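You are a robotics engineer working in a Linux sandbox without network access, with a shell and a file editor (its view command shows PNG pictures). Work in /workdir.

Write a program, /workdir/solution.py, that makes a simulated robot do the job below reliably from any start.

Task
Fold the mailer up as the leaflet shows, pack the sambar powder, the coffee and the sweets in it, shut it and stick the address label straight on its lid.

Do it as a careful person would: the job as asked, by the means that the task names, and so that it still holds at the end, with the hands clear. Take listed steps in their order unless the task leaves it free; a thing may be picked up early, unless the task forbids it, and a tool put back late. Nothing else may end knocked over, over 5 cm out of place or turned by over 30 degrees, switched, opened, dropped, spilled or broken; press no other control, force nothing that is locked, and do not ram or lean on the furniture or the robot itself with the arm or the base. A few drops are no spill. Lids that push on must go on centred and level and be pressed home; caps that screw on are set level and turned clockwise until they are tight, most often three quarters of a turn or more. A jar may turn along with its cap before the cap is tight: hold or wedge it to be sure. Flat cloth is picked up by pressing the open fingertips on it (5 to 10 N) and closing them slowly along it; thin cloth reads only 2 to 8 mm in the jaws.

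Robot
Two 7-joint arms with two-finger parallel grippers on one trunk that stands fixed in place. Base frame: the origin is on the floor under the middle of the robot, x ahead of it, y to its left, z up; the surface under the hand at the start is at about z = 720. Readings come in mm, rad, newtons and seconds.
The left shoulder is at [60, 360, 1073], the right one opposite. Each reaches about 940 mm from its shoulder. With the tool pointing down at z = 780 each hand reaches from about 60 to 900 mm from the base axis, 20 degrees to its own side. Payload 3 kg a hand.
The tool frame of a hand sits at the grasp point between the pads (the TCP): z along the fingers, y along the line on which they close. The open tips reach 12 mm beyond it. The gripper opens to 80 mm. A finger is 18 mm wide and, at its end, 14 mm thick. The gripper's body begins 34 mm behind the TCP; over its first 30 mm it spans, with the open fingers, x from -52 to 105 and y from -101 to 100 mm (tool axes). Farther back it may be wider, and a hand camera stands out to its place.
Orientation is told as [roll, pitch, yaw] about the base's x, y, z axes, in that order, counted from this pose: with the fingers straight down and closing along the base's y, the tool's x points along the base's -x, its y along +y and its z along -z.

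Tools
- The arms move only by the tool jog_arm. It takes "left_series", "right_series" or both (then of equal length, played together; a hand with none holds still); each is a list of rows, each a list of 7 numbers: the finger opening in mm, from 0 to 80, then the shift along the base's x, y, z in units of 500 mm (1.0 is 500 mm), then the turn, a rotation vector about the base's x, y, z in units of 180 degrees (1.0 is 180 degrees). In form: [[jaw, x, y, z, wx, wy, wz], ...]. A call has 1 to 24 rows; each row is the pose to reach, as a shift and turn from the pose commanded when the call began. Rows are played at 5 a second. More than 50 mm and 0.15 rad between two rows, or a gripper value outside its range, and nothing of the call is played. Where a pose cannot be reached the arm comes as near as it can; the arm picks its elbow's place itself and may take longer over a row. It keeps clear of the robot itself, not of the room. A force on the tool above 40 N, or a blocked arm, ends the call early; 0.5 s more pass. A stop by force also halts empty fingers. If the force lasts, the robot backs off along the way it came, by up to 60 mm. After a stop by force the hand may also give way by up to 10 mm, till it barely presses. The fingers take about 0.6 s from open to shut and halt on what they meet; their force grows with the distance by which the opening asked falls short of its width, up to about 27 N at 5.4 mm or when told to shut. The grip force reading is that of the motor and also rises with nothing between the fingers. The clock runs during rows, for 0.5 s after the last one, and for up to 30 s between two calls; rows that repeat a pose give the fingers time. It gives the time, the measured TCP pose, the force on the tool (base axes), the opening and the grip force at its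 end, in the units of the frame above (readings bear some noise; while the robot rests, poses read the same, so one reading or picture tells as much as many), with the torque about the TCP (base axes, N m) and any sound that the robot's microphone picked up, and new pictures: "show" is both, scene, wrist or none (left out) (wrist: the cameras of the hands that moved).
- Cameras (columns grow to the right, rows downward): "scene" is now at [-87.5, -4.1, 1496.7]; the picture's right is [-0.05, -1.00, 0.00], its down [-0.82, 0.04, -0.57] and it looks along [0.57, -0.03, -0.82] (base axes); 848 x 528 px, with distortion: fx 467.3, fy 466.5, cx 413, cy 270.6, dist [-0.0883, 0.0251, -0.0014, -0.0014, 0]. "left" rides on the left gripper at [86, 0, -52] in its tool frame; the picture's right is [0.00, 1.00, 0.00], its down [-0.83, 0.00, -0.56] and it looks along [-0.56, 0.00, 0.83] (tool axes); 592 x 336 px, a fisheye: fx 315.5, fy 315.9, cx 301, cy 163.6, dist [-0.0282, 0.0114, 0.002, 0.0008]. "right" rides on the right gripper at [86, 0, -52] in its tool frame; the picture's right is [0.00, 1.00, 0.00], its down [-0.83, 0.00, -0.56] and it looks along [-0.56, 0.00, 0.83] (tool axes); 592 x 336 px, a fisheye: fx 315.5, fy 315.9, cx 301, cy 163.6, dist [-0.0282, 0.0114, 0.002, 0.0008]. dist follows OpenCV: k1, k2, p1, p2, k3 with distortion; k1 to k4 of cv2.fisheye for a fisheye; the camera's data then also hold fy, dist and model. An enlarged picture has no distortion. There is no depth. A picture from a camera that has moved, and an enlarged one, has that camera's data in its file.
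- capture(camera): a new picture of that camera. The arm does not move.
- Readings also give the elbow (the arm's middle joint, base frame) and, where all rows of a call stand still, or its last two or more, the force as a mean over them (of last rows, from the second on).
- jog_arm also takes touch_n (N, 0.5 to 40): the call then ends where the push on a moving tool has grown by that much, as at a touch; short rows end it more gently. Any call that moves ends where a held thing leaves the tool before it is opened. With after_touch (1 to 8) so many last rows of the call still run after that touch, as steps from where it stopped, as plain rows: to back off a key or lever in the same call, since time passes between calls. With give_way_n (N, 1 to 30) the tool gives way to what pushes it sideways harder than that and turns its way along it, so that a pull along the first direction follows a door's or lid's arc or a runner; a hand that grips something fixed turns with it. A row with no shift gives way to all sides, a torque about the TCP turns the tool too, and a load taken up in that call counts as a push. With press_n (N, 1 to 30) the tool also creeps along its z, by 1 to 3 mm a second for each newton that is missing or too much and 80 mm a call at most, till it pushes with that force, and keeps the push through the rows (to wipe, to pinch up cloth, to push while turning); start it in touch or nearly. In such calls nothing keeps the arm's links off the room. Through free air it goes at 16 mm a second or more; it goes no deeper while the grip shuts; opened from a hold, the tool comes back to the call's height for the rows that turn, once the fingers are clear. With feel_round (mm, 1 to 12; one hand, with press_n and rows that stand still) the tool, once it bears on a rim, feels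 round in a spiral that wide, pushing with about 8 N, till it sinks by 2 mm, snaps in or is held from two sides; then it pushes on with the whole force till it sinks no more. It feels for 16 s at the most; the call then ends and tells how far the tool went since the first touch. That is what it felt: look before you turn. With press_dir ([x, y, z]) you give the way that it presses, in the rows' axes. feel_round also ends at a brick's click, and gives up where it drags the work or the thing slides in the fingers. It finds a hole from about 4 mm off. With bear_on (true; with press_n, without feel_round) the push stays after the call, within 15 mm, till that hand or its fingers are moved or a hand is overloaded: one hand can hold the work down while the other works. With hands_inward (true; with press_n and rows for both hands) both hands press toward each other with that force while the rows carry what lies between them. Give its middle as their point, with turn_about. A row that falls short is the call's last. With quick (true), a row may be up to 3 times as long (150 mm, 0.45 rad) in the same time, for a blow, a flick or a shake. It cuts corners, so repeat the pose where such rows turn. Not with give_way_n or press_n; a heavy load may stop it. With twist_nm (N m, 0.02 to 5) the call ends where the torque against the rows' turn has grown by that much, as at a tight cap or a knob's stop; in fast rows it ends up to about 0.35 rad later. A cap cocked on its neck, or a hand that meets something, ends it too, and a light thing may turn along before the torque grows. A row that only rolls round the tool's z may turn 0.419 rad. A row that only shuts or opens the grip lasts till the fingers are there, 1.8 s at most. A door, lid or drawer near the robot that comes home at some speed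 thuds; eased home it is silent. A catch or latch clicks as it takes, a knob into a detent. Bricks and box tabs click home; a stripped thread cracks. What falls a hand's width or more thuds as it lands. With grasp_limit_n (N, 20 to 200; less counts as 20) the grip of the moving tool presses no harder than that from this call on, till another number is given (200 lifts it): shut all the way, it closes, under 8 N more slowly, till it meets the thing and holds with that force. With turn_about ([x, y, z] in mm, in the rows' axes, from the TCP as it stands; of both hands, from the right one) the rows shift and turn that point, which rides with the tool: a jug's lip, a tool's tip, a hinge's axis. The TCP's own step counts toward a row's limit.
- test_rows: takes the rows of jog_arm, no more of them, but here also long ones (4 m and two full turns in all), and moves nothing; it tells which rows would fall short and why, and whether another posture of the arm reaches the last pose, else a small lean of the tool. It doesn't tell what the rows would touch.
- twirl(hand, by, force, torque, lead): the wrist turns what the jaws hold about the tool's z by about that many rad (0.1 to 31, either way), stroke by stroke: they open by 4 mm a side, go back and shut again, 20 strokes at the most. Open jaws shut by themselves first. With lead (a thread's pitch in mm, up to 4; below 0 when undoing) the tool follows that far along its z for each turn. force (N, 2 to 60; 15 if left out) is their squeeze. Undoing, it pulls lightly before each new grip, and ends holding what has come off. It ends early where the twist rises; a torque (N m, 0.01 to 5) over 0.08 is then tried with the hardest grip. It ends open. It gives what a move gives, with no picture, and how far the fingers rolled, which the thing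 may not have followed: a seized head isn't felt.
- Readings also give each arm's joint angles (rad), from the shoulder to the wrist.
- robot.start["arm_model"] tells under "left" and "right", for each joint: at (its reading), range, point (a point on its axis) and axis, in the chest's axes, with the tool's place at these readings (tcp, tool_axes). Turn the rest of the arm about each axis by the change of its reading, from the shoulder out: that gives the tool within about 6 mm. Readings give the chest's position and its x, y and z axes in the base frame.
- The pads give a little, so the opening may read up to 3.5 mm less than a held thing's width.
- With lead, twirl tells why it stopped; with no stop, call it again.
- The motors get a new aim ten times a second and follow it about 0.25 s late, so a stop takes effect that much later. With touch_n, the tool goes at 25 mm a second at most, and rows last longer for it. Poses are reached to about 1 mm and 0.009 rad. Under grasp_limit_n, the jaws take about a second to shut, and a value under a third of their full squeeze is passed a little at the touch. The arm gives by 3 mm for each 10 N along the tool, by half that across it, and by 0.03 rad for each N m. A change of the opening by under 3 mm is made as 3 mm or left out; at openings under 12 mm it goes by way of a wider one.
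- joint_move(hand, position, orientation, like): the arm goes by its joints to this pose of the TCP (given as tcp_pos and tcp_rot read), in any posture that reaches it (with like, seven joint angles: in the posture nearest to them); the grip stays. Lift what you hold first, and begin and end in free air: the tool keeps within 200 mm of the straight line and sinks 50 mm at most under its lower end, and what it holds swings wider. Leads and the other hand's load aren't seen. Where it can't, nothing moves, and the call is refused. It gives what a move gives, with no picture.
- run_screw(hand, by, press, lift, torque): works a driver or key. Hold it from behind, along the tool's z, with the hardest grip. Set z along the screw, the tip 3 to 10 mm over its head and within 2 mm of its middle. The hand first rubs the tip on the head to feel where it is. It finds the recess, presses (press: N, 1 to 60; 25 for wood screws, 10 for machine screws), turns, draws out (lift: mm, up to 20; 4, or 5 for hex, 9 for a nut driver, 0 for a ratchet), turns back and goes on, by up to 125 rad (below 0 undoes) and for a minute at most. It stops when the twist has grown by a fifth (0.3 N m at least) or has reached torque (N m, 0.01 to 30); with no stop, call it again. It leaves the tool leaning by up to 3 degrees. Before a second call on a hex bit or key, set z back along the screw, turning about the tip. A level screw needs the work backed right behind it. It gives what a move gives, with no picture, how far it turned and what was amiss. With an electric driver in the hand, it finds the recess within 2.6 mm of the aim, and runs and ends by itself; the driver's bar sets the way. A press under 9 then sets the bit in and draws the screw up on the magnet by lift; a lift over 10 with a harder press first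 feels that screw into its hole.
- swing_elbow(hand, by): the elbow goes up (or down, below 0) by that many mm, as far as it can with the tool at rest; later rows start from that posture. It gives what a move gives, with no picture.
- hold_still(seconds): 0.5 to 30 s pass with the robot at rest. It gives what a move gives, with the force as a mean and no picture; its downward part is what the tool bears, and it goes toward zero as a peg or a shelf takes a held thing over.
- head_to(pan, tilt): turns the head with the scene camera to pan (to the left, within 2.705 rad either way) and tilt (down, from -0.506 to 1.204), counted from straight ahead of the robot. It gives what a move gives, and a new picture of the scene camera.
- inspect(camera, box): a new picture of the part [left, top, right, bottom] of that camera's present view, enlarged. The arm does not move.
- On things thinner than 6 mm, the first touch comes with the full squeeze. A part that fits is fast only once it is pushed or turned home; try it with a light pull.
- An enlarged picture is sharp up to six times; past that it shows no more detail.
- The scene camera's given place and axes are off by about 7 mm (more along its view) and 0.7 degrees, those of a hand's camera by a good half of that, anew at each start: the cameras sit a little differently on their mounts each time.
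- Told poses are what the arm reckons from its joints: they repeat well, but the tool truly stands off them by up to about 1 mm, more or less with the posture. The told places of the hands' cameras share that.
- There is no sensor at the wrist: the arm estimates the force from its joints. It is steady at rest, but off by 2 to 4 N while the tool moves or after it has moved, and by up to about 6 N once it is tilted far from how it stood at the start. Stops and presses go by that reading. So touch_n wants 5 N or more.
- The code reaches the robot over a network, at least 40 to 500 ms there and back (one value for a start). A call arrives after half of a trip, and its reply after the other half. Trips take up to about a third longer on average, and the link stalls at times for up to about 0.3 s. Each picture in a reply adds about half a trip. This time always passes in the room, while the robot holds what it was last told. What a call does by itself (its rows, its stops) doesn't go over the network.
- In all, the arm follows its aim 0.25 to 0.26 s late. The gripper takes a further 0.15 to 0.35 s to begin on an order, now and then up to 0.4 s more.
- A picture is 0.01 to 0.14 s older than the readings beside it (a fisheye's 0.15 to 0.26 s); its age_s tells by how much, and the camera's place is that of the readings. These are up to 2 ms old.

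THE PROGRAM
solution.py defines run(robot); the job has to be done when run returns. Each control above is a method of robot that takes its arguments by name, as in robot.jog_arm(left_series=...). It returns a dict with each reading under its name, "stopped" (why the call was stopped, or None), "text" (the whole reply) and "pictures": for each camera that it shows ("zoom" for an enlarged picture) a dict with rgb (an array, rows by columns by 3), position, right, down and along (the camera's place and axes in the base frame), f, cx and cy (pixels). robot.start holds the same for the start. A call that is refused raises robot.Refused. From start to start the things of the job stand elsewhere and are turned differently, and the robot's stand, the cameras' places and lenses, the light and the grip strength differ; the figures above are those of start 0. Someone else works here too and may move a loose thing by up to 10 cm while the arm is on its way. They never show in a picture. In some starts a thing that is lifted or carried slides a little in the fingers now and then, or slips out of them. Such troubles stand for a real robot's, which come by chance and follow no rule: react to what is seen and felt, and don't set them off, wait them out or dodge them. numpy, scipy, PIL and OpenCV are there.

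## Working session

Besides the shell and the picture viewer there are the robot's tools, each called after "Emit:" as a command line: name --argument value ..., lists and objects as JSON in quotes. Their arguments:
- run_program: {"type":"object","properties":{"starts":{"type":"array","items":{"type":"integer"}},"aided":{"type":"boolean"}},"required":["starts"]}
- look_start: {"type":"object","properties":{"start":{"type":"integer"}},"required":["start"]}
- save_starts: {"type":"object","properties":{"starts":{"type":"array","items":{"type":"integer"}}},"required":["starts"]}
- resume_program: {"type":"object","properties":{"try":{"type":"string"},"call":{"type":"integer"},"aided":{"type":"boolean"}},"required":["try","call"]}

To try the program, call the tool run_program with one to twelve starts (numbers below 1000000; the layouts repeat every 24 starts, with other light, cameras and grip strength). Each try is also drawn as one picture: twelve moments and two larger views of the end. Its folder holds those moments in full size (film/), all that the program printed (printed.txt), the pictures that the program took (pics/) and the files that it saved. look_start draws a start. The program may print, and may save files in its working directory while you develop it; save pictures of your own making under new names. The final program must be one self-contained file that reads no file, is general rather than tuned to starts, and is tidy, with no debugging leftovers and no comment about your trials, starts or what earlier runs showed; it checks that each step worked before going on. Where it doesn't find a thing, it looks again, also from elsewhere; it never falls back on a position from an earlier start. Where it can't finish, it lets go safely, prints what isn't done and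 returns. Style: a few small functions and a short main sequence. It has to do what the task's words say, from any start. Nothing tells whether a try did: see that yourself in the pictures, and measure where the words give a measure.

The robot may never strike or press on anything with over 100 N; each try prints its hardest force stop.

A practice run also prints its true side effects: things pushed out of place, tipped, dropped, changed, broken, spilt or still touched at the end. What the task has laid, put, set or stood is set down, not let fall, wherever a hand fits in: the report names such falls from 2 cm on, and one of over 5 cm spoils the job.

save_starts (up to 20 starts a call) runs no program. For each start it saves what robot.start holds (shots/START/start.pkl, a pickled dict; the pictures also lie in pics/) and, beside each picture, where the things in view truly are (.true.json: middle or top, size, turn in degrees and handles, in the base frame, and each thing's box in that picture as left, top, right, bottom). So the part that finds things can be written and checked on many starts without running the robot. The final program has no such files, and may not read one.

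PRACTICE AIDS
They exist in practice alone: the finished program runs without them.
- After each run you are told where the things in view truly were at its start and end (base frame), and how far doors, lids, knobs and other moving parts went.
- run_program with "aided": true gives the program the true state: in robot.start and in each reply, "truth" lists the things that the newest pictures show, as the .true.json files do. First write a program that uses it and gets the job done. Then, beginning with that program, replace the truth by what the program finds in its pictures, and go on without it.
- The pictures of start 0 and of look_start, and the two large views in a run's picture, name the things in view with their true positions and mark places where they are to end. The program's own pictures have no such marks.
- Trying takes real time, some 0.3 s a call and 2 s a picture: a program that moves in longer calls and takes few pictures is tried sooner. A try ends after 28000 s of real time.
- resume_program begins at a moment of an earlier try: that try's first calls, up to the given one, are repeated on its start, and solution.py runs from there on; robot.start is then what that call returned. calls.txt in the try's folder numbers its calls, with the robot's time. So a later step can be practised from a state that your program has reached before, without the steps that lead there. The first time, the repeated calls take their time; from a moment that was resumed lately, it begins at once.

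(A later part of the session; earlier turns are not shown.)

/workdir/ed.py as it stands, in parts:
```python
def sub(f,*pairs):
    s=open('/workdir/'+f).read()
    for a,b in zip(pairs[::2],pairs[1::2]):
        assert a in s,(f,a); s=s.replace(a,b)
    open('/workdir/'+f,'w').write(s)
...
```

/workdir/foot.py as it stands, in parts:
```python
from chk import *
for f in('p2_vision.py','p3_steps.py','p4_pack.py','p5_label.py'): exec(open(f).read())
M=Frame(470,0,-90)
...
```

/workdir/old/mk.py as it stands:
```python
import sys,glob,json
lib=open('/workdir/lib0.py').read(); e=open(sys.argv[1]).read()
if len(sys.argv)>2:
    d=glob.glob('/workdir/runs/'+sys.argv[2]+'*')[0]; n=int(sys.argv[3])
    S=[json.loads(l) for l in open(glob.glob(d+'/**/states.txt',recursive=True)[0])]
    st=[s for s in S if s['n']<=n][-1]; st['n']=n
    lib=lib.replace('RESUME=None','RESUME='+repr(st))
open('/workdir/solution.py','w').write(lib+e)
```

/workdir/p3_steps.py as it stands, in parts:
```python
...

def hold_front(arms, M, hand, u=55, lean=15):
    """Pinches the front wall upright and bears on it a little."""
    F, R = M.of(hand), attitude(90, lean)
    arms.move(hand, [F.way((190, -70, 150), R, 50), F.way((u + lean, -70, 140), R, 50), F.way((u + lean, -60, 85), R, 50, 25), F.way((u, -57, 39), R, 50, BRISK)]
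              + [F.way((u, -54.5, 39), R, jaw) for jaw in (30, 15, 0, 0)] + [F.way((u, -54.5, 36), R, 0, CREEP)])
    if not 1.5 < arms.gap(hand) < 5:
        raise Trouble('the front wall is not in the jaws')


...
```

```bash
cd /workdir && cat p1_model.py p2_vision.py
```

```text
# ---------------------------------------------------------------- the mailer's shape

def both_halves(outline):
    return outline + [(-u, v) for u, v in reversed(outline)]


def make_panels():
    """For each panel of the flat blank: its parent, a point of its crease, the crease's axis, its outline."""
    corner = [tuple(np.array([55, 268]) + 23 * arc(a)) for a in (0, 30, 60, 90)]
    ear = [(90, 57), (137, 57), (140, 60), (140, 105), (113, 120.5), (90, 120.5)]
    wing = [(81.3, 125), (101, 130), (121, 143), (142, 168), (142, 200), (81.3, 222)]
    panels = {
        'base': (None, (0, 0), X, both_halves([(93, -54), (93, 54)])),
        'front': ('base', (0, -54), -X, both_halves([(90, -54), (90, -122.5)])),
        'back': ('base', (0, 54), X, both_halves([(90, 54), (90, 122.3)])),
        'lid': ('back', (0, 122.3), X, both_halves([(81.3, 122.3), (81.3, 226.8)])),
        'tuck': ('lid', (0, 226.8), X, both_halves([(78, 226.8)] + corner))}
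    for hand, s in SIDE.items():
        for name, parent, outline in (
                ('front ear', 'front', [(u, -v) for u, v in ear]), ('back ear', 'back', ear), ('wing', 'lid', wing),
                ('outer', 'base', [(93, -55.5), (162, -55.5), (162, 55.5), (93, 55.5)]),
                ('top', hand + ' outer', [(162, -51), (169, -51), (169, 51), (162, 51)]),
                ('inner', hand + ' top', [(169, -51), (236.3, -48.3), (236.3, 48.3), (169, 51)])):
            panels[f'{hand} {name}'] = (parent, (s * outline[0][0], 0), -s * Y, [(s * u, v) for u, v in outline])
    return panels


PANELS = make_panels()


def carried_by(name):
    return [name] + [each for child, panel in PANELS.items() if panel[0] == name for each in carried_by(child)]


def panel_poses(folds):
    """For each panel, the rotation and shift that take it from the flat blank to its folded place."""
    poses = {None: (np.eye(3), np.zeros(3))}
    for name, (parent, point, axis, _) in PANELS.items():
        R, t = poses[parent]
        turn, pivot = rot(axis, folds.get(name, 0.0)), np.r_[point, 1.5]
        poses[name] = (R @ turn, t + R @ (pivot - turn @ pivot))
    return poses


def rims(name):
    """A panel's rims in the flat blank, each as its two ends and the way outward."""
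    corners = np.insert(np.array(PANELS[name][3], float), 2, 1.5, 1)
    for a, b in zip(corners, np.roll(corners, -1, 0)):
        out = np.cross(b - a, Z) / np.linalg.norm(b - a)
        yield a, b, out * np.sign(out @ (a - corners.mean(0)))


LIT, INSIDE, OUTSIDE = np.array([[0.55, 0.45], [0.4, -0.25], [0.1, -0.6]])     # card's hue and brightness, from the table's
FACES = {name: np.array([(*Z, 3), (*-Z, 0)] + [(*out, out @ a) for a, _, out in rims(name)]) for name in PANELS}
MARKS = np.array([(number, *point, *np.cross(Z, out)) for number, name in enumerate(PANELS) for a, b, out in rims(name)
                  for point in np.linspace(a, b, int(np.linalg.norm(b - a) / 6) + 2)[1:-1]])


def placed(M, poses, marks):
    """Where marks on the rims lie in the room, and which way the rims run there."""
    R, t = (np.array(part)[marks[:, 0].astype(int)] for part in zip(*(poses[name] for name in PANELS)))
    return M.world(np.einsum('nij,nj->ni', R, marks[:, 1:4]) + t), np.einsum('nij,nj->ni', R, marks[:, 4:]) @ M.axes.T


def cast(M, poses, eye, targets):
    """Follows rays from the eye: at what share of the way to its target each meets card, and the tone that it sees."""
    eye, rays = M.local(eye), (targets - eye).reshape(-1, 3) @ M.axes
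    share, tones = np.full(len(rays), np.inf), np.zeros((len(rays), 2))
    for name, faces in FACES.items():
        normals = faces[:, :3] @ poses[name][0].T
        rates = normals @ rays.T + 1e-9
        meets = (faces[:, 3] + normals @ (poses[name][1] - eye))[:, None] / rates
        entries = np.where(rates < 0, meets, 0)
        hit = entries.max(0) < np.minimum(share, np.where(rates > 0, meets, np.inf).min(0))
        shaded = np.array([INSIDE] + [OUTSIDE] * (len(faces) - 1))
        share[hit] = entries[:, hit].max(0)
        tones[hit] = (shaded + (LIT - shaded) * normals[:, 2:].clip(0))[entries[:, hit].argmax(0)]
    return share.reshape(targets.shape[:-1]), tones.reshape(*targets.shape[:-1], 2)


# ---------------------------------------------------------------- seeing

class Camera:
    """What is learnt about a camera: how it sits on its mount, and the colour that it sees in the table."""

    def __init__(self, doubt):
        self.doubt, self.error, self.wood = np.repeat(doubt, 3), np.zeros(6), None


class View:
    """A picture as hue, brightness and warmth, each counted from the table's."""

    def __init__(self, camera, picture):
        self.camera, self.picture, self.eye = camera, picture, np.array(picture['position'], float)
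        self.axes = np.array([picture['right'], picture['down'], picture['along']])
        r, g, b = np.log(cv2.GaussianBlur(picture['rgb'].astype(np.float32), (0, 0), 0.8) + 4).transpose(2, 0, 1)
        self.colours = np.dstack([4 * (2 * g - r - b), g, r - b])
        if camera.wood is None:
            seen = self.from_above(self.colours, Frame(540, 0, -90), 0, (500, 220), 5, np.nan).reshape(-1, 3)
            warm = np.median(seen[seen[:, 2] > np.nanmedian(seen[:, 2])], axis=0)
            camera.wood = np.median(seen[(np.abs(seen - warm) < (0.3, 1, 0.2)).all(1)], axis=0)
        self.colours -= camera.wood
        self.brown = np.float32((np.abs(self.colours[..., 0]) < 1) & (np.abs(self.colours[..., 2]) < 0.35))

    def project(self, points):
        picture, error = self.picture, self.camera.error
        q = ((points - self.eye) @ self.axes.T - error[:3]) @ rot(error[3:], 1)
        flat = q[..., :2] / np.maximum(q[..., 2:], 1)
        if 'dist' in picture:
            r = np.linalg.norm(flat, axis=-1, keepdims=True) + 1e-9
            bent = np.arctan(r) if picture['model'] == 'fisheye' else r
            flat = flat * bent / r * (1 + picture['dist'][0] * bent ** 2 + picture['dist'][1] * bent ** 4)
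        return flat * (picture['f'], picture.get('fy', picture['f'])) + (picture['cx'], picture['cy'])

    def from_above(self, image, F, z, half, step, beyond=0.0):
        """The image laid out on a level plane round a frame's origin: columns go along u, rows along v."""
        return sample(image, self.project(level_grid(F, z, half, step)), beyond)


def level_grid(F, z, half, step):
    u, v = np.meshgrid(*(np.arange(-h, h + step / 2, step) for h in half))
    return F.world(np.dstack([u, v, np.full(u.shape, z)]))


def sample(image, pixels, beyond=0.0):
    return cv2.remap(image, np.clip(pixels, -9, 9999).astype(np.float32), None, cv2.INTER_LINEAR, borderValue=(beyond,) * 3)


Edges = namedtuple('Edges', 'marks pixels normals clearness')


def edges_seen(view, M, poses, reach, marks=MARKS):
    """Looks across each rim, up to reach pixels either way, for the change of tone that is expected there."""
    points, runs = placed(M, poses, marks)
    across = np.cross(runs, points - view.eye)
    pixels = view.project(points)
    normals = (view.project(points + across * 1e-3) - pixels) * 1e3
    scale = np.linalg.norm(normals, axis=1, keepdims=True) + 1e-9
    across, normals = across / scale, normals / scale
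    share, expected = cast(M, poses, view.eye, points[:, None] + np.arange(-5, 5.1, 0.5)[:, None] * across[:, None])
    expected = ndimage.gaussian_filter1d(expected, 2, axis=1, order=1, mode='nearest')
    lines = pixels[:, None] + np.arange(-5 - reach, 5.1 + reach, 0.5)[:, None] * normals[:, None]
    seen = np.gradient(sample(view.colours, lines)[..., :2], axis=1)
    contrast = np.sum(expected ** 2, axis=(1, 2))
    match = np.einsum('nscw,nwc->ns', sliding_window_view(seen, 21, 1), expected) / (contrast[:, None] + 0.01)
    plain = sliding_window_view(sample(view.brown, lines), 21, 1).mean(2) > 0.85
    match *= plain
    best = match.argmax(1)
    shown = (np.abs(share[:, 10] - 1) * np.linalg.norm(points - view.eye, axis=1) < 6) & (contrast > 0.015)
    found = marks, pixels + (best[:, None] / 2 - reach) * normals, normals, np.clip(4 * match.max(1) - 0.6, 0, 1)
    return Edges(*(part[shown & plain.any(1)] for part in found))


def fit_mailer(views, M, folds, loose=(), cameras=(), reaches=(14, 8, 4, 3)):
    """Fits the mailer's pose and its loose folds, and the mounts of the given cameras, to the edges in the views."""
    expected = np.array([folds[name] for name in loose])

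    def state(x):
        for camera, error in zip(cameras, x[3 + len(loose):].reshape(-1, 6)):
            camera.error = error
        return Frame(*x[:3]), {**folds, **dict(zip(loose, x[3:]))}

    def misfit(x):
        F, angles = state(x)
        poses = panel_poses(angles)
        return np.concatenate([np.sum((view.project(placed(F, poses, e.marks)[0]) - e.pixels) * e.normals, 1)
                               for view, e in zip(views, edges)])

    def doubts(x):
        return np.concatenate([(x[3:3 + len(loose)] - expected) / 4] + [2 * c.error / c.doubt for c in cameras])

    x = np.concatenate([M.pose, expected] + [camera.error for camera in cameras])
    for reach in reaches:
        F, angles = state(x)
        edges = [edges_seen(view, F, panel_poses(angles), reach) for view in views]
        for scale in (reach, reach / 3):
            weights = np.concatenate([e.clearness for e in edges]) / np.hypot(1, misfit(x) / scale)
            x = optimize.least_squares(lambda y: np.r_[weights * misfit(y), doubts(y), (y - x) / 100], x, method='lm', max_nfev=2 * len(x) + 2).x
    return state(x)


def search_mailer(view, M, folds, half, turns):
    """The pose, within half of the given one, at which the mailer's tones best match the picture."""
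    step, size, level, poses = 6, 360, Frame(*M.pose[:2], 0), panel_poses(folds)
    seen = view.from_above(view.colours[..., :2].clip(-0.7, 0.7) * view.brown[..., None], level, 0, np.add(half, size), step)
    found = []
    for yaw in M.pose[2] + np.asarray(turns):
        tones = cast(Frame(*M.pose[:2], yaw), poses, view.eye, level_grid(level, 0, (size, size), step))[1]
        _, score, _, place = cv2.minMaxLoc(cv2.matchTemplate(seen, np.float32(tones), cv2.TM_CCORR))
        found.append((score / np.sum(tones ** 2), *(M.pose[:2] + step * np.array(place) - half), yaw))
    return Frame(*max(found)[1:])


def clearness(views, M, folds, marks=MARKS):
    """For each mark that should show in the views, how clearly it does, from 0 to 1."""
    return np.concatenate([edges_seen(view, M, panel_poses(folds), 2, marks).clearness for view in views])


def scan_fold(views, M, folds, name):
    """The angle of one fold that the pictures bear out best."""
    marks = MARKS[np.isin(list(PANELS), carried_by(name))[MARKS[:, 0].astype(int)]]
    return max(range(-9, 130, 3), key=lambda angle: np.sum(clearness(views, M, {**folds, name: angle}, marks) - 0.6))


Patch = namedtuple('Patch', 'half rim contrast')       # a white rectangle, and how the rim round it differs in colour
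CARTONS = {name: Patch((18, 33), 4.5, contrast) for name, contrast in
           (('sambar powder', (-1.6, 0, 0.7)), ('coffee', (-0.7, 0, -0.6)), ('sweets', (1.7, 0, 0.65)))}
ON_FEEDER, ON_CARD = Patch((30, 42.5), 6, (0, -1, 0)), Patch((30, 42.5), 6, (0.3, -0.3, 0.25))


def match_patch(view, patch, F, z, reach, turns, step):
    """The frame, within reach of the given one, in which a patch at height z matches best, and how well."""
    size = np.ceil(np.add(patch.half, patch.rim) / step) * step
    rim = np.clip((np.abs(F.local(level_grid(F, z, size, step))[..., :2]) - patch.half).max(2) / step + 0.5, 0, 1)
    pattern, found = np.float32((rim - rim.mean())[..., None] * patch.contrast), []
    for turn in turns:
        seen = view.from_above(view.colours, F.moved(0, 0, turn), z, size + reach, step)
        seen[..., 1] = ndimage.grey_closing(seen[..., 1], int(8 / step) * 2 + 1)
        likeness, strength = (cv2.matchTemplate(seen * np.not_equal(patch.contrast, 0), pattern, method)
                              for method in (cv2.TM_CCOEFF_NORMED, cv2.TM_CCOEFF))
        _, score, _, place = cv2.minMaxLoc(likeness * np.clip(2 * strength / np.sum(pattern ** 2), 0, 1))
        found.append((score, turn, *(step * np.array(place) - reach)))
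    score, turn, u, v = max(found)
    return F.moved(0, 0, turn).moved(u, v), score


def find_patch(view, patch, F, z, reach, swing=90):
    F = match_patch(view, patch, F, z, reach, range(-swing, swing, 10), 2.5)[0]
    return match_patch(view, patch, F, z, 6, np.arange(-8, 8.1, 0.5), 1)


class Eyes:
    """Keeps track of where the mailer lies and how far each of its creases is folded."""

    def __init__(self, robot):
        self.robot = robot
        self.cameras = {'scene': Camera((7, 0.7)), 'left': Camera((4, 0.4)), 'right': Camera((4, 0.4))}
        self.scene = self.view('scene')
        self.M, self.folds, self.loose, self.room = HOME, dict.fromkeys(PANELS, 0.0), set(), None

    def view(self, name):
        self.robot.hold_still(seconds=0.5)
        return View(self.cameras[name], self.robot.capture(camera=name)['pictures'][name])

    def zoom(self, point, half=110):
        half, size = np.array([1.6, 1]) * half, np.array(self.scene.brown.shape[::-1])
        middle = np.clip(self.scene.project(point), half, size - half)
        box = [int(edge) for edge in (*(middle - half), *(middle + half))]
        return View(self.cameras['scene'], self.robot.inspect(camera='scene', box=box)['pictures']['zoom'])

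    def views(self):
        hands = [self.view(hand) for hand in SIDE]
        return [self.zoom(self.M.world((0, 45, 40)))] + hands

    def look(self, *doubtful):
        """Finds the mailer anew. The doubtful folds may stand at any angle."""
        views = self.views()
        self.loose.update(*map(carried_by, doubtful))
        M, loose = self.M, [name for name in PANELS if name in self.loose]
        for _ in range(2):
            M, folds = fit_mailer(views, M, self.folds, loose, reaches=(14, 8, 4))
            for name in doubtful:
                folds[name] = scan_fold(views, M, folds, name)
            M, folds = fit_mailer(views, M, folds, loose, reaches=(5, 3))
            self.quality = clearness(views, M, folds).mean()
            if self.quality > 0.6:
                self.M, self.folds = M, folds
                return M
            M, doubtful = search_mailer(views[0], self.M, self.folds, (132, 132), range(-45, 46, 5)), loose
        raise Trouble('the mailer is not to be made out')

    def expect(self, name, angle, slack):
        """Checks that a fold stands at an angle and that the mailer has stayed about where it was."""
        before, self.folds[name] = self.M, angle
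        M = self.look(name)
        if abs(self.folds[name] - angle) > slack:
            raise Trouble(f'the {name} panel stands at {self.folds[name]:.0f} degrees, not {angle:.0f}')
        if not M.near(before, 20):
            raise Trouble('the mailer has moved')
        return M
```

```bash
cd /workdir; cat m5.py mk.py dev.py lg
```

```text
FIRST,LAST=0,99
def main(arms,eyes):
    for k,stage in enumerate(STAGES):
        if FIRST<=k<=LAST:
            log(f'## {k} {stage[0]} @{arms.robot.n}')
            if not attempt(arms,eyes,*stage): log('GAVE UP'); return
import sys,glob,json,os
src=''.join(open(f).read() for f in sorted(glob.glob('/workdir/p[0-8]_*.py')))+open('/workdir/dev.py').read()+open(sys.argv[1]).read()
if os.environ.get('ST'): src=src.replace('FIRST,LAST=0,99','FIRST,LAST='+os.environ['ST'])
if os.environ.get('TRIES'): src=src.replace('for _ in range(4):\n        try:','for _ in range(%s):\n        try:'%os.environ['TRIES'])
if len(sys.argv)>2:
    d=glob.glob('/workdir/runs/'+sys.argv[2]+'*')[0]; n=int(sys.argv[3])
    S=[json.loads(l) for l in open(d+'/states.txt')]
    st=[s for s in S if s['n']<=n][-1]; st['n']=n
    import numpy as np,zlib,base64; st['room']=base64.b64encode(zlib.compress(np.load(d+'/room.npy').clip(-100,100).astype(np.int8).tobytes())).decode()
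    src=src.replace('RESUME=None','RESUME='+repr(st))
open('/workdir/solution.py','w').write(src)


# ================================================================ development harness
import json, time, sys
_print=print
RESUME=None
PREC=0
LOG=open('log.txt','w')
def log(*a): print(*a,file=LOG,flush=True)
class Spy:
    def __init__(s,robot):
        s._r=robot; s.start=robot.start; s.Refused=robot.Refused; s.n=RESUME['n'] if RESUME else 0; s.truth={}; s.when={}; s.arms=None; s.fresh=[]; s.extra=lambda:None
        s.note(robot.start)
    def note(s,r):
        s.fresh=r.get('truth') or []
        for t in s.fresh: s.truth[t['name']]=t; s.when[t['name']]=s.n
    def save(s):
        if s.arms:
            st={h:[w.p.tolist(),w.R.tolist(),float(w.jaw)] for h,w in s.arms.at.items()}; st['n']=s.n
            st['q']={h:list(s.arms.reply[h+'_joint angles']) for h in SIDE}; st['elbow']={h:list(s.arms.reply[h+'_elbow']) for h in SIDE}
            st['extra']=s.extra()
            with open('states.txt','a') as f: print(json.dumps(st),file=f)
    def __getattr__(s,name):
        def call(**kw):
            s.save(); r=getattr(s._r,name)(**kw); s.n+=1; s.note(r)
            std=('stopped in','stops so far','t:','left_','right_','left joints','right joints','chest','head')
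            extra=[l for l in r['text'].split('\n') if l.strip() and not l.startswith(std)]
            if r.get('stopped'): log(f'  [{s.n}] STOP',str(r['stopped'])[:110])
            if extra and name not in('capture','inspect','head_to'): log(f'  [{s.n}] ||',' / '.join(extra).replace('hand out of reach, approached as far as the arm can','SHORT')[:220])
            if s.fresh and r.get('pictures'):
                with open('truth.txt','a') as f: print(json.dumps({'n':s.n,'truth':s.fresh}),file=f)
            return r
        return call
def short(n): return ''.join(w[0] for w in n.split()[1:]).upper() if len(n.split())>2 and 'tuck' not in n else n.split()[1]
def report(arms,M,tag,things):
    o=f"[{arms.robot.n}] {tag} t={arms.reply['t']:.0f}"; fm=lambda a,n=0:' '.join(f'{x:.{n}f}' for x in a)
    for h in('left','right'):
        q=arms.reply[h+'_joint angles']
        o+=f" |{h[0]} F({fm(M.axes.T@arms.force(h))}) g{arms.gap(h):.1f}"+(f" q5={q[4]:.1f} q6={q[5]:.1f}" if abs(q[4])>1.6 or q[5]<0.1 else '')
    o+=' | '+' '.join(sorted(f"{short(t['name'])}={t['now']:.{PREC}f}" for t in things.values() if 'now' in t and abs(t['now'])>1.6))
    t=things.get('mailer')
    if t: o+=f" M({fm(t['centre'])} {t['yaw']:.0f}"+(f" tilt {t['tilt']})" if t['tilt'] else ')')
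    log(o)
def pname(n):
    n=n.replace('mailer ','')
    return {'front wall':'front','back wall':'back','tuck flap':'tuck'}.get(n,n.replace('lid wing','wing').replace('wall top','top').replace('side wall','outer').replace(' wall',''))
def ab(n): return ''.join(w[0] for w in n.split()).upper() if ' ' in n else n[0]
class DevEyes(Eyes):
    quality=0; shown={}
    def tell(s,tag):
        a=s.arms; T=s.robot.truth; new={n for n,k in s.robot.when.items() if k>s.robot.n-5}
        o=f"[{s.robot.n}] {tag} t={a.reply['t']:.0f} Q{s.quality:.2f} M({' '.join(f'{x:.0f}' for x in s.M.pose)})"
        if 'mailer' in new:
            t=T['mailer']; d=s.M.local(t['centre']); e=(t['yaw']-s.M.pose[2]+180)%360-180
            if max(abs(d[0]),abs(d[1]),1.3*abs(e))>1.05: o+=f" ERR({d[0]:.1f} {d[1]:.1f} {e:.1f})"
            if t['tilt']>1: o+=f" TILT{t['tilt']}"
        tf={pname(n):T[n]['now'] for n in new if 'now' in T[n]}
        for n,v in s.folds.items():
            bad=n in tf and abs(tf[n]-v)>6
            if bad or abs(v-s.shown.get(n,0))>2.5: o+=f" {ab(n)}={v:.0f}"+(f"/{tf[n]:.0f}" if bad else ''); s.shown[n]=v
        for h in SIDE:
            q=a.reply[h+'_joint angles']
            if abs(q[4])>2.2 or q[1]<-0.4: o+=f" {h[0]}q2={q[1]:.1f},q5={q[4]:.1f}"
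        log(o)
    def look(s,*a,**k):
        tag=('?' if sys._getframe(1).f_code.co_name=='expect' else '')+','.join(map(ab,a))
        try: return Eyes.look(s,*a,**k)
        finally: s.tell(tag)
    def peek(s,M,tag,u=0,v=0,half=100,cams=()):
        s.zoom(M.world((u,v,40)),half); T={t['name']:t for t in s.robot.fresh}
        for c in cams:
            s.robot.capture(camera=c); T.update({t['name']:t for t in s.robot.fresh})
        report(s.arms,M,tag,T); return T
    def state(s):
        if s.room is not None: np.save('room.npy',s.room)
        return {'M':s.M.pose.tolist(),'folds':{k:float(v) for k,v in s.folds.items()},'loose':sorted(s.loose),'cams':{k:(c.error.tolist(),None if c.wood is None else c.wood.tolist()) for k,c in s.cameras.items()}}
_find_patch=find_patch
def find_patch(view,patch,F,z,reach,swing=90):
    G,sc=_find_patch(view,patch,F,z,reach,swing)
    name=([n for n,p in CARTONS.items() if p is patch]+['address label'])[0]
    t={x['name']:x for x in SPY.fresh}.get(name); o=f'   [{SPY.n}] {name[:6]} z{z} {sc:.2f}'
    if t: d=G.local(t['centre']); o+=f" err({d[0]:.1f} {d[1]:.1f} {(t['yaw']-G.pose[2]+90)%180-90:.1f}) top{t['foot_top_z'][1]-720:.0f}"
    log(o); return G,sc
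def run(robot):
    global SPY
    SPY=spy=Spy(robot); arms=spy.arms=Arms(spy)
    if RESUME:
        for h in SIDE: arms.at[h]=Way(np.array(RESUME[h][0]),np.array(RESUME[h][1]),RESUME[h][2],FAST)
    eyes=DevEyes(spy); eyes.arms=arms
    if RESUME:
        x=RESUME['extra']; eyes.M=Frame(*x['M']); eyes.folds=x['folds']; eyes.loose=set(x['loose']); eyes.shown=dict(x['folds'])
        for k,(e,w) in x['cams'].items(): eyes.cameras[k].error=np.array(e); eyes.cameras[k].wood=np.float32(w)
        import zlib,base64; eyes.room=np.frombuffer(zlib.decompress(base64.b64decode(RESUME['room'])),np.int8).reshape(161,301).astype(np.float32)
    spy.extra=eyes.state
    globals()['print']=lambda *a,**k: _print(*a,**k) if k else log(f'  [{spy.n}] >>',*a)
    try: main(arms,eyes)
    except Trouble as e: log('TROUBLE',str(e)[:100])
    spy.save()
def trace(arms,eyes,M,every=3,u=0,v=0,half=80,cams=()):
    """makes every move stop and peek each few rows"""
    play=arms.play
    def slow(rows,options):
        n=len(next(iter(rows.values()))); k=min(n,every)
        r=play({h:w[:k] for h,w in rows.items()},options)
        h=list(rows)[-1]; w=arms.at[h]
        eyes.peek(M,f"{h[0]}{M.local(w.p+TIP*w.R[:,2]).round().astype(int)}",u,v,half,cams)
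        return k if r==24 else r
    arms.play=slow
def untrace(arms): del arms.play
#!/bin/bash
n=${1:-$(ls /workdir/runs | tail -1 | cut -c1-3)}
for d in /workdir/runs/$n*; do echo "== $(basename $d)"; cat $d/log.txt; grep -A8 Traceback $d/printed.txt; done
```

```bash
cd /workdir && cat kin.py k2.py
```

```text
"""kinematic stand-in for the robot: min-norm IK along the rows"""
import vis
from vis import *
import pickle
ST=pickle.load(open('/workdir/shots/5/start.pkl','rb')); AM={h:{k:np.array(v,float) for k,v in m.items()} for h,m in ST['arm_model'].items() if h in SIDE}
I3=np.eye(3)
def skew(a): return np.array([[0,-a[2],a[1]],[a[2],0,-a[0]],[-a[1],a[0],0]])
for m in AM.values():
    m['axis']/=np.linalg.norm(m['axis'],axis=1,keepdims=True); m['K']=np.array([skew(a) for a in m['axis']]); m['K2']=m['K']@m['K']
def fk(hand,q):
    m=AM[hand]; d=np.asarray(q)-m['at']; Q=I3+np.sin(d)[:,None,None]*m['K']+(1-np.cos(d))[:,None,None]*m['K2']
    R=I3; t=np.array([0,0,1073.]); A=np.empty((7,3)); P=np.empty((7,3))
    for i in range(7):
        A[i]=R@m['axis'][i]; P[i]=R@m['point'][i]+t; R=R@Q[i]; t=P[i]-R@m['point'][i]
    tcp=R@m['tcp']+t; r=tcp-P
    J=np.vstack([(A[:,[1,2,0]]*r[:,[2,0,1]]-A[:,[2,0,1]]*r[:,[1,2,0]]).T/1000,A.T*PAR['wr']])
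    return tcp,R@m['tool_axes'].T,J,P
PAR=dict(wr=0.3,lam=1e-4,k=0.0,W=np.ones(7))
def ik(hand,p0,R0,q,n=25):
    rg=AM[hand]['range']; q=np.array(q,float)
    for i in range(n):
        p,R,J,P=fk(hand,q); D=R0@R.T; e=np.r_[(p0-p)/1000,PAR['wr']*0.5*np.array([D[2,1]-D[1,2],D[0,2]-D[2,0],D[1,0]-D[0,1]])]
        if np.linalg.norm(e)<2e-4: break
        W=PAR['W'].copy()
        for _ in range(2):
            dq=W*(J.T@np.linalg.solve((J*W)@J.T+PAR['lam']*np.eye(6),e)); out=((q<=rg[:,0])&(dq<0))|((q>=rg[:,1])&(dq>0))
            if not out.any(): break
            W[out]=0
        q=np.clip(q+dq*min(1,0.1/np.abs(dq).max()),rg[:,0],rg[:,1])
    return q,np.linalg.norm(e)*1000,P
class Bot:
    class Refused(Exception): pass
    def __init__(s,st):
        s.start=ST; s.r=dict(ST); s.r['text']='click'; s.t=0; s.held=2.7; s.n=st['n']; s.q={h:np.array(st['q'][h]) for h in SIDE}; s.rows=[]; s.calls={}; s.swings=[]
        s.arms=Arms(s); s.arms.at={h:Way(np.array(st[h][0]),np.array(st[h][1]),st[h][2],FAST) for h in SIDE}; s.w=dict(s.arms.at); s.P={h:fk(h,s.q[h])[3] for h in SIDE}
    def out(s):
        s.r=dict(s.r); s.r['t']=s.t; s.n+=1; s.calls[s.n]=dict(s.q)
        for h in SIDE: s.r[h+'_elbow']=s.P[h][3]; s.r[h+'_joint angles']=s.q[h]
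        return s.r
    def jog_arm(s,**kw):
        if 'grasp_limit_n' in kw: s.held=43.5 if kw['grasp_limit_n']==20 else 2.7
        H=[h for h in SIDE if h+'_series' in kw]; at=dict(s.w); n=len(kw[H[0]+'_series'])
        import sys; f=sys._getframe(1)
        while f.f_code.co_name in('play','move','move_both','move_carton'): f=f.f_back
        for i in range(n):
            for h in H:
                a=np.array(kw[h+'_series'][i]); w=s.w[h]=Way(at[h].p+500*a[1:4],Rotation.from_rotvec(a[4:]*np.pi).as_matrix()@at[h].R,a[0],0)
                q0=s.q[h]; s.q[h],e,s.P[h]=ik(h,w.p,w.R,q0); s.r[h+'_finger_gap']=max(s.held,a[0])
                s.rows.append(dict(step=f.f_code.co_name,n=s.n+1,hand=h,q=s.q[h],dq=np.abs(s.q[h]-q0).max(),e=e,P=dict(s.P),w=dict(s.w),Q=dict(s.q)))
        s.t+=n*0.2+0.7; return s.out()
    def hold_still(s,seconds): s.t+=seconds; return s.out()
    def capture(s,**kw): s.t+=0.2; return s.out()
    def inspect(s,**kw): r=s.capture(); r['pictures']['zoom']=r['pictures']['scene']; return r
    def slide(s,h,score,n=150):
        for _ in range(n):
            N=np.linalg.svd(fk(h,s.q[h])[2])[2][-1]; C=[ik(h,s.w[h].p,s.w[h].R,s.q[h]+d*N) for d in(0,0.05,-0.05)]
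            k=min(range(3),key=lambda k:score(C[k][0],C[k][2]))
            if k==0: break
            s.q[h],_,s.P[h]=C[k]
    def swing_elbow(s,hand,by):
        z=s.P[hand][3][2]+by; s.slide(hand,lambda q,P:abs(P[3][2]-z)); s.t+=2; return s.out()
    def joint_move(s,hand,position,orientation,like):
        w=s.w[hand]=Way(np.array(position),Rotation.from_euler('xyz',orientation).as_matrix()@DOWN,0,0)
        q0=s.q[hand]; s.q[hand],e,s.P[hand]=ik(hand,w.p,w.R,like,100); s.slide(hand,lambda q,P:np.linalg.norm(q-like)); s.t+=1+np.abs(q0-s.q[hand]).max()
        if hasattr(s,'eyes'):
            for q in np.linspace(q0,s.q[hand],9):
                B,r=body(hand,q,0,SIDE[hand]); B=s.eyes.M.of(hand).local(B); near=(B[:,1]>-10-r)&(B[:,1]<90+r)&(B[:,2]-r<245)
                s.swings.append((min((B[:,2]-r).min()-80,np.min(np.r_[99,(B[:,0]-r-np.where(B[:,2]-r<165,143,90))[near]])),s.n,hand))
        return s.out()
class FakeEyes(Eyes):
    S=None
    def __init__(s,bot,x,room):
        n=bot.n; Eyes.__init__(s,bot); bot.n=n; s.M=Frame(*x['M']); s.folds=dict(x['folds']); s.room=room; bot.eyes=s
    def view(s,name): s.robot.n+=2; return getattr(s,'scene',None) or View(s.cameras[name],ST['pictures'][name])
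    def look(s,*a):
        s.robot.t+=3; s.robot.n+=5
        if s.S and s.robot.n in s.S: s.M=Frame(*s.S[s.robot.n]['extra']['M'])
        return s.M
def states(run): return {s['n']:s for s in map(json.loads,open(run+'/states.txt'))}
def seg(a,b,n): return np.linspace(a,b,n)
_HP=np.array([(0,y,-55) for y in np.linspace(-80,80,7)]+[(0,y,-78) for y in np.linspace(-65,65,5)]+[(-36,0,-62),(91,0,-67),(55,0,-70)]+[(0,0,z) for z in(-120,-150,-180,-210,-240)],float)
_HR=np.r_[[22]*7,[31]*5,19,20,12,44,44,45,45,45]
NAMES=['palm']*12+['block','cam','cam']+['l7']*5+['fing']*2+['l6']*4+['bulge']*4+['fore']*5
def body(hand,q,jaw,sg=1):
    p,R,J,P=fk(hand,q); A=J[3:].T/PAR['wr']; W=P[5]; side=sg*A[5]; up=A[4]*np.sign(A[4]@(P[3]-W))
    pts=np.vstack([_HP@R.T+p,[p+s*(jaw/2+7)*R[:,1] for s in(-1,1)],seg(W,W+80*side,4),seg(W+80*side+40*up,W+70*side+200*up,4),seg(W+210*up,W+384*up,5)])
    return pts,np.r_[_HR,12,12,[62]*4,[42]*4,[65]*5]
def apart(q,jaws,sg=1):
    (a,ra),(b,rb)=(body(h,q[h],jaws[h],sg*SIDE[h]) for h in SIDE); D=np.linalg.norm(a[:,None]-b,axis=2)-ra[:,None]-rb; i,j=np.unravel_index(D.argmin(),D.shape)
    return D.min(),NAMES[i],NAMES[j]
def flags(rows,wall=520,gap=0):
    F={}
    def flag(r,tag,v,worse=max):
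        k=r['step']+'.'+r['hand'][0]+':'+tag; F[k]=worse(F.get(k,v),v)
    for r in rows:
        q=r['q']; rg=AM[r['hand']]['range']
        if q[3]>2.97: flag(r,'near',q[3])
        if q[3]<0.75: flag(r,'far',q[3],min)
        for j in(0,2,4):
            if q[j]>rg[j,1]-0.1 or q[j]<rg[j,0]+0.1: flag(r,f'q{j+1}',abs(q[j]))
        if r['dq']>0.5: flag(r,'dq',r['dq'])
        if np.linalg.norm(r['w']['left'].p-r['w']['right'].p)<400:
            a,i,j=apart(r['Q'],{h:r['w'][h].jaw for h in SIDE})
            if a<gap-4*(i[0]+j[0] in('pp','bc','cb')): flag(r,f'{i}-{j}',a,min)
        if r['hand']=='left' and r['P']['left'][3][1]>max(wall,r['w']['left'].p[1]+40): flag(r,'wall',r['P']['left'][3][1])
        if r['P'][r['hand']][3][2]<960: flag(r,'elz',r['P'][r['hand']][3][2],min)
        if r['e']>2: flag(r,'ERR',r['e']); break
    return F
def fresh(ways,likes):
    st={'n':0,'q':likes,**{h:[w.p,w.R,w.jaw] for h,w in ways.items()}}; b=Bot(st)
    for h,w in ways.items(): b.joint_move(h,w.p,Rotation.from_matrix(w.R@DOWN).as_euler('xyz'),np.array(likes[h],float))
    b.swing_elbow_=b.swing_elbow; b.arms.reply=b.r
    return b
def summary(Fs):
    K={}
    for F in Fs:
        for k,v in F.items(): K.setdefault(k,[]).append(v)
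    return f'{sum(map(bool,Fs))}/{len(Fs)} '+' '.join(f'{k}x{len(v)}({max(v,key=abs):.3g})' for k,v in sorted(K.items(),key=lambda kv:-len(kv[1]))[:6])
OUT=ELBOW_OUT; UP=[0.3,0,0,2.6,0.5,0.6,0]; IN=[1.3,0.4,-1.1,2.6,1.2,0.8,-0.8]; HALF=[-0.9,0.2,1.2,2.6,0,0.6,0.3]
rng=np.random.default_rng(1)
POSES=[Frame(*p) for p in rng.uniform((430,-130,-112),(520,130,-75),(16,3))]
"""kinematic check of all stages on the known layouts: k2.py [first last] [starts...]"""
from kin import *
import sys
from multiprocessing import Pool
def simulate(k,first=1,last=99):
    run=f'runs/069_start{k}'; S=states(run); s=S[max(S)]; T=alltruth(run)
    def fp(view,patch,F,z,reach,swing=90):
        if swing<90 or patch is ON_CARD: return F,0.9
        name=([n for n,p in CARTONS.items() if p is patch]+['address label'])[0]; G=tframe(T,name)
        return Frame(*G.pose[:2],(G.pose[2]-90*(name in CARTONS)-F.pose[2]+90)%180-90+F.pose[2]),0.9
    vis.find_patch=fp
    b=Bot(s); e=FakeEyes(b,s['extra'],np.load(run+'/room.npy')); places=[]; b.F={}
    for st in STAGES[1:last+1]:
        i=len(b.rows); st[1](b.arms,e,*st[2:])
        if STAGES.index(st)>=first: b.F.update({f'{STAGES.index(st)} {n}':v for n,v in flags(b.rows[i:],520+max(0,e.M.pose[1])).items()})
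        if st[1] in(place_blank,fold_side): places.append(e.M.pose.round().astype(int))
        if STAGES.index(st)<first: b.rows=[]; b.swings=[]
    return b,e,places
def job(k):
    b,e,places=simulate(k,FIRST,LAST)
    if b.swings and min(b.swings)[0]<20: b.F['99 swing']=min(b.swings)[0]
    return k,places,b.F
if __name__=='__main__':
    FIRST,LAST=map(int,sys.argv[1:3]) if len(sys.argv)>2 else (1,99)
    R=Pool(2).map(job,list(map(int,sys.argv[3:])) or range(24,36)); steps={}
    for k,_,F in R:
        for s,v in F.items(): steps.setdefault(s,[]).append((k,v))
    for s,L in sorted(steps.items(),key=lambda x:int(x[0].split()[0])): print(s,' '.join(f'{k}:{v:.3g}' for k,v in L[:5])+(f' +{len(L)-5}' if len(L)>5 else ''),end=' | ')
```

```bash
cd /workdir && export OMP_NUM_THREADS=1 && cat ed.py && python3 - <<'E'
from ed import *
sub('p3_steps.py','def hold_front(arms, M, hand, u=55, lean=15):','def hold_front(arms, M, hand, u=62, lean=15):')
E
time python3 k2.py 2>&1 | tail -5; cat k4.py k3.py
```

```text
def sub(f,*pairs):
    s=open('/workdir/'+f).read()
    for a,b in zip(pairs[::2],pairs[1::2]):
        assert a in s,(f,a); s=s.replace(a,b)
    open('/workdir/'+f,'w').write(s)
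def redef(f,name,new):
    """replaces a top-level def"""
    import re
    s=open('/workdir/'+f).read(); m=re.search(r'^def %s\(.*?(?=\n\n\n|\n?\Z)'%name,s,re.S|re.M); assert m,name
    open('/workdir/'+f,'w').write(s[:m.start()]+new.strip('\n')+s[m.end():])
2 crease_front.r:block-cam 24:-7.14 25:-7.14 26:-7.14 27:-7.14 28:-7.14 +7 | 2 crease_front.r:dq 24:0.651 25:0.678 26:0.647 28:0.727 29:0.896 +5 | 2 pry_front.r:dq 28:0.505 31:0.514 | 3 hold_front.l:near 33:2.98 | 4 push_back_ear.l:wall 25:574 26:614 28:528 29:569 30:613 +4 | 4 push_back_ear.l:ERR 25:4.17 28:4.74 32:3.43 34:3.12 | 4 push_back_ear.l:l7-l6 27:-17.3 | 5 push_back_ear.r:l7-l6 32:-15.9 | 5 raise_side.r:l7-l6 32:-3.45 | 5 roll_side.r:l7-l6 32:-5.57 | 6 seek.l:near 24:2.98 25:2.98 26:3.04 27:2.98 28:2.98 +7 | 6 seek.l:dq 26:0.649 | 6 pick.l:near 26:3.04 33:3.03 | 6 pick.l:dq 26:1.34 33:0.764 | 6 pick.l:q3 26:2.86 | 6 put.l:near 33:3 | 7 seek.l:near 24:2.98 25:2.98 26:3.04 27:2.98 28:2.98 +7 | 7 seek.l:dq 26:0.52 | 7 pick.l:near 26:3.04 | 7 pick.l:dq 26:1.31 | 7 pick.l:q3 26:2.86 | 7 put.l:near 26:2.98 | 7 put.l:q1 26:2.86 | 7 pack.l:wall 26:649 | 8 seek.l:near 24:3.04 25:2.98 26:3 27:2.98 28:2.98 +7 | 8 pick.l:near 24:3.04 26:2.99 31:3 | 8 pick.l:dq 24:1.11 26:0.525 | 8 pick.l:q3 24:2.86 | 8 put.l:near 24:2.99 26:3.01 | 8 unwind.l:wall 26:649 | 8 seek.l:dq 31:0.656 | 8 seek.l:wall 31:591 | 8 pick.l:wall 31:592 | 8 put.l:wall 31:529 | 8 put.l:q1 31:2.86 | 8 pack.l:wall 31:631 | 9 unwind.l:wall 31:631 | 11 crease_tuck.r:dq 30:0.519 32:0.683 33:0.519 | 11 crease_tuck.r:ERR 32:11.1 35:5.52 | 12 shut_lid.r:far 27:0.441 32:0.745 | 12 shut_lid.r:ERR 27:2.27 | 13 unwind.r:far 27:0.105 | 13 unwind.r:ERR 27:274 | 13 seek.r:near 30:2.99 31:3.04 | 13 peel_label.r:near 30:3 31:3.04 32:3.04 35:3.04 | 13 peel_label.r:dq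 31:0.52 | 13 peel_label.r:ERR 31:5.86 | 99 swing 24:-59.9 25:-39.9 26:-25.6 27:-2.84 28:-30.7 +7 | from kin import *
M=Frame(470,-90,-90)
for like in (HALF,[-1.1,0.4,1.4,2.6,-0.3,0.6,0.5],OUT):
    b=fresh({h:hover(M.of(h)) for h in SIDE},{'left':like,'right':OUT}); hold_front(b.arms,M,'right',62,15); b.rows=[]
    print(b.q['left'],b.P['left'][3].round()); push_back_ear(b.arms,M,'left')
    for i,r in enumerate(b.rows):
        if i%4==3: print(i,M.local(r['w']['left'].p).round(),r['q'],r['P']['left'][3].round(),round(r['e']))
from kin import *
from multiprocessing import Pool
L=dict(OUT=OUT,UP=UP,IN=IN,HALF=HALF)
def job(a):
    step,hand,wk,hd=a; Fs=[]
    for M in POSES:
        b=fresh({h:hover(M.of(h)) for h in SIDE},{hand:L[wk],OTHER[hand]:L[hd]})
        hold_front(b.arms,M,OTHER[hand],*((22,5) if step is fold_wing else (62,15))); step(b.arms,M,hand); Fs.append(flags(b.rows,520+max(0,M.pose[1])))
    return f'{step.__name__} {hand[0]} {wk}/{hd} '+summary(Fs).replace(step.__name__,'')
A=[(s,h,w,d) for s in(push_back_ear,push_front_ear,square_back,raise_side,roll_side,fold_wing) for h,w,d in(('left','UP','OUT'),('left','IN','OUT'),('left','OUT','OUT'),('right','OUT','UP'),('right','OUT','HALF'))]
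print('\n'.join(Pool(2).map(job,A)))
real	0m22.373s
user	0m35.607s
sys	0m6.768s
```

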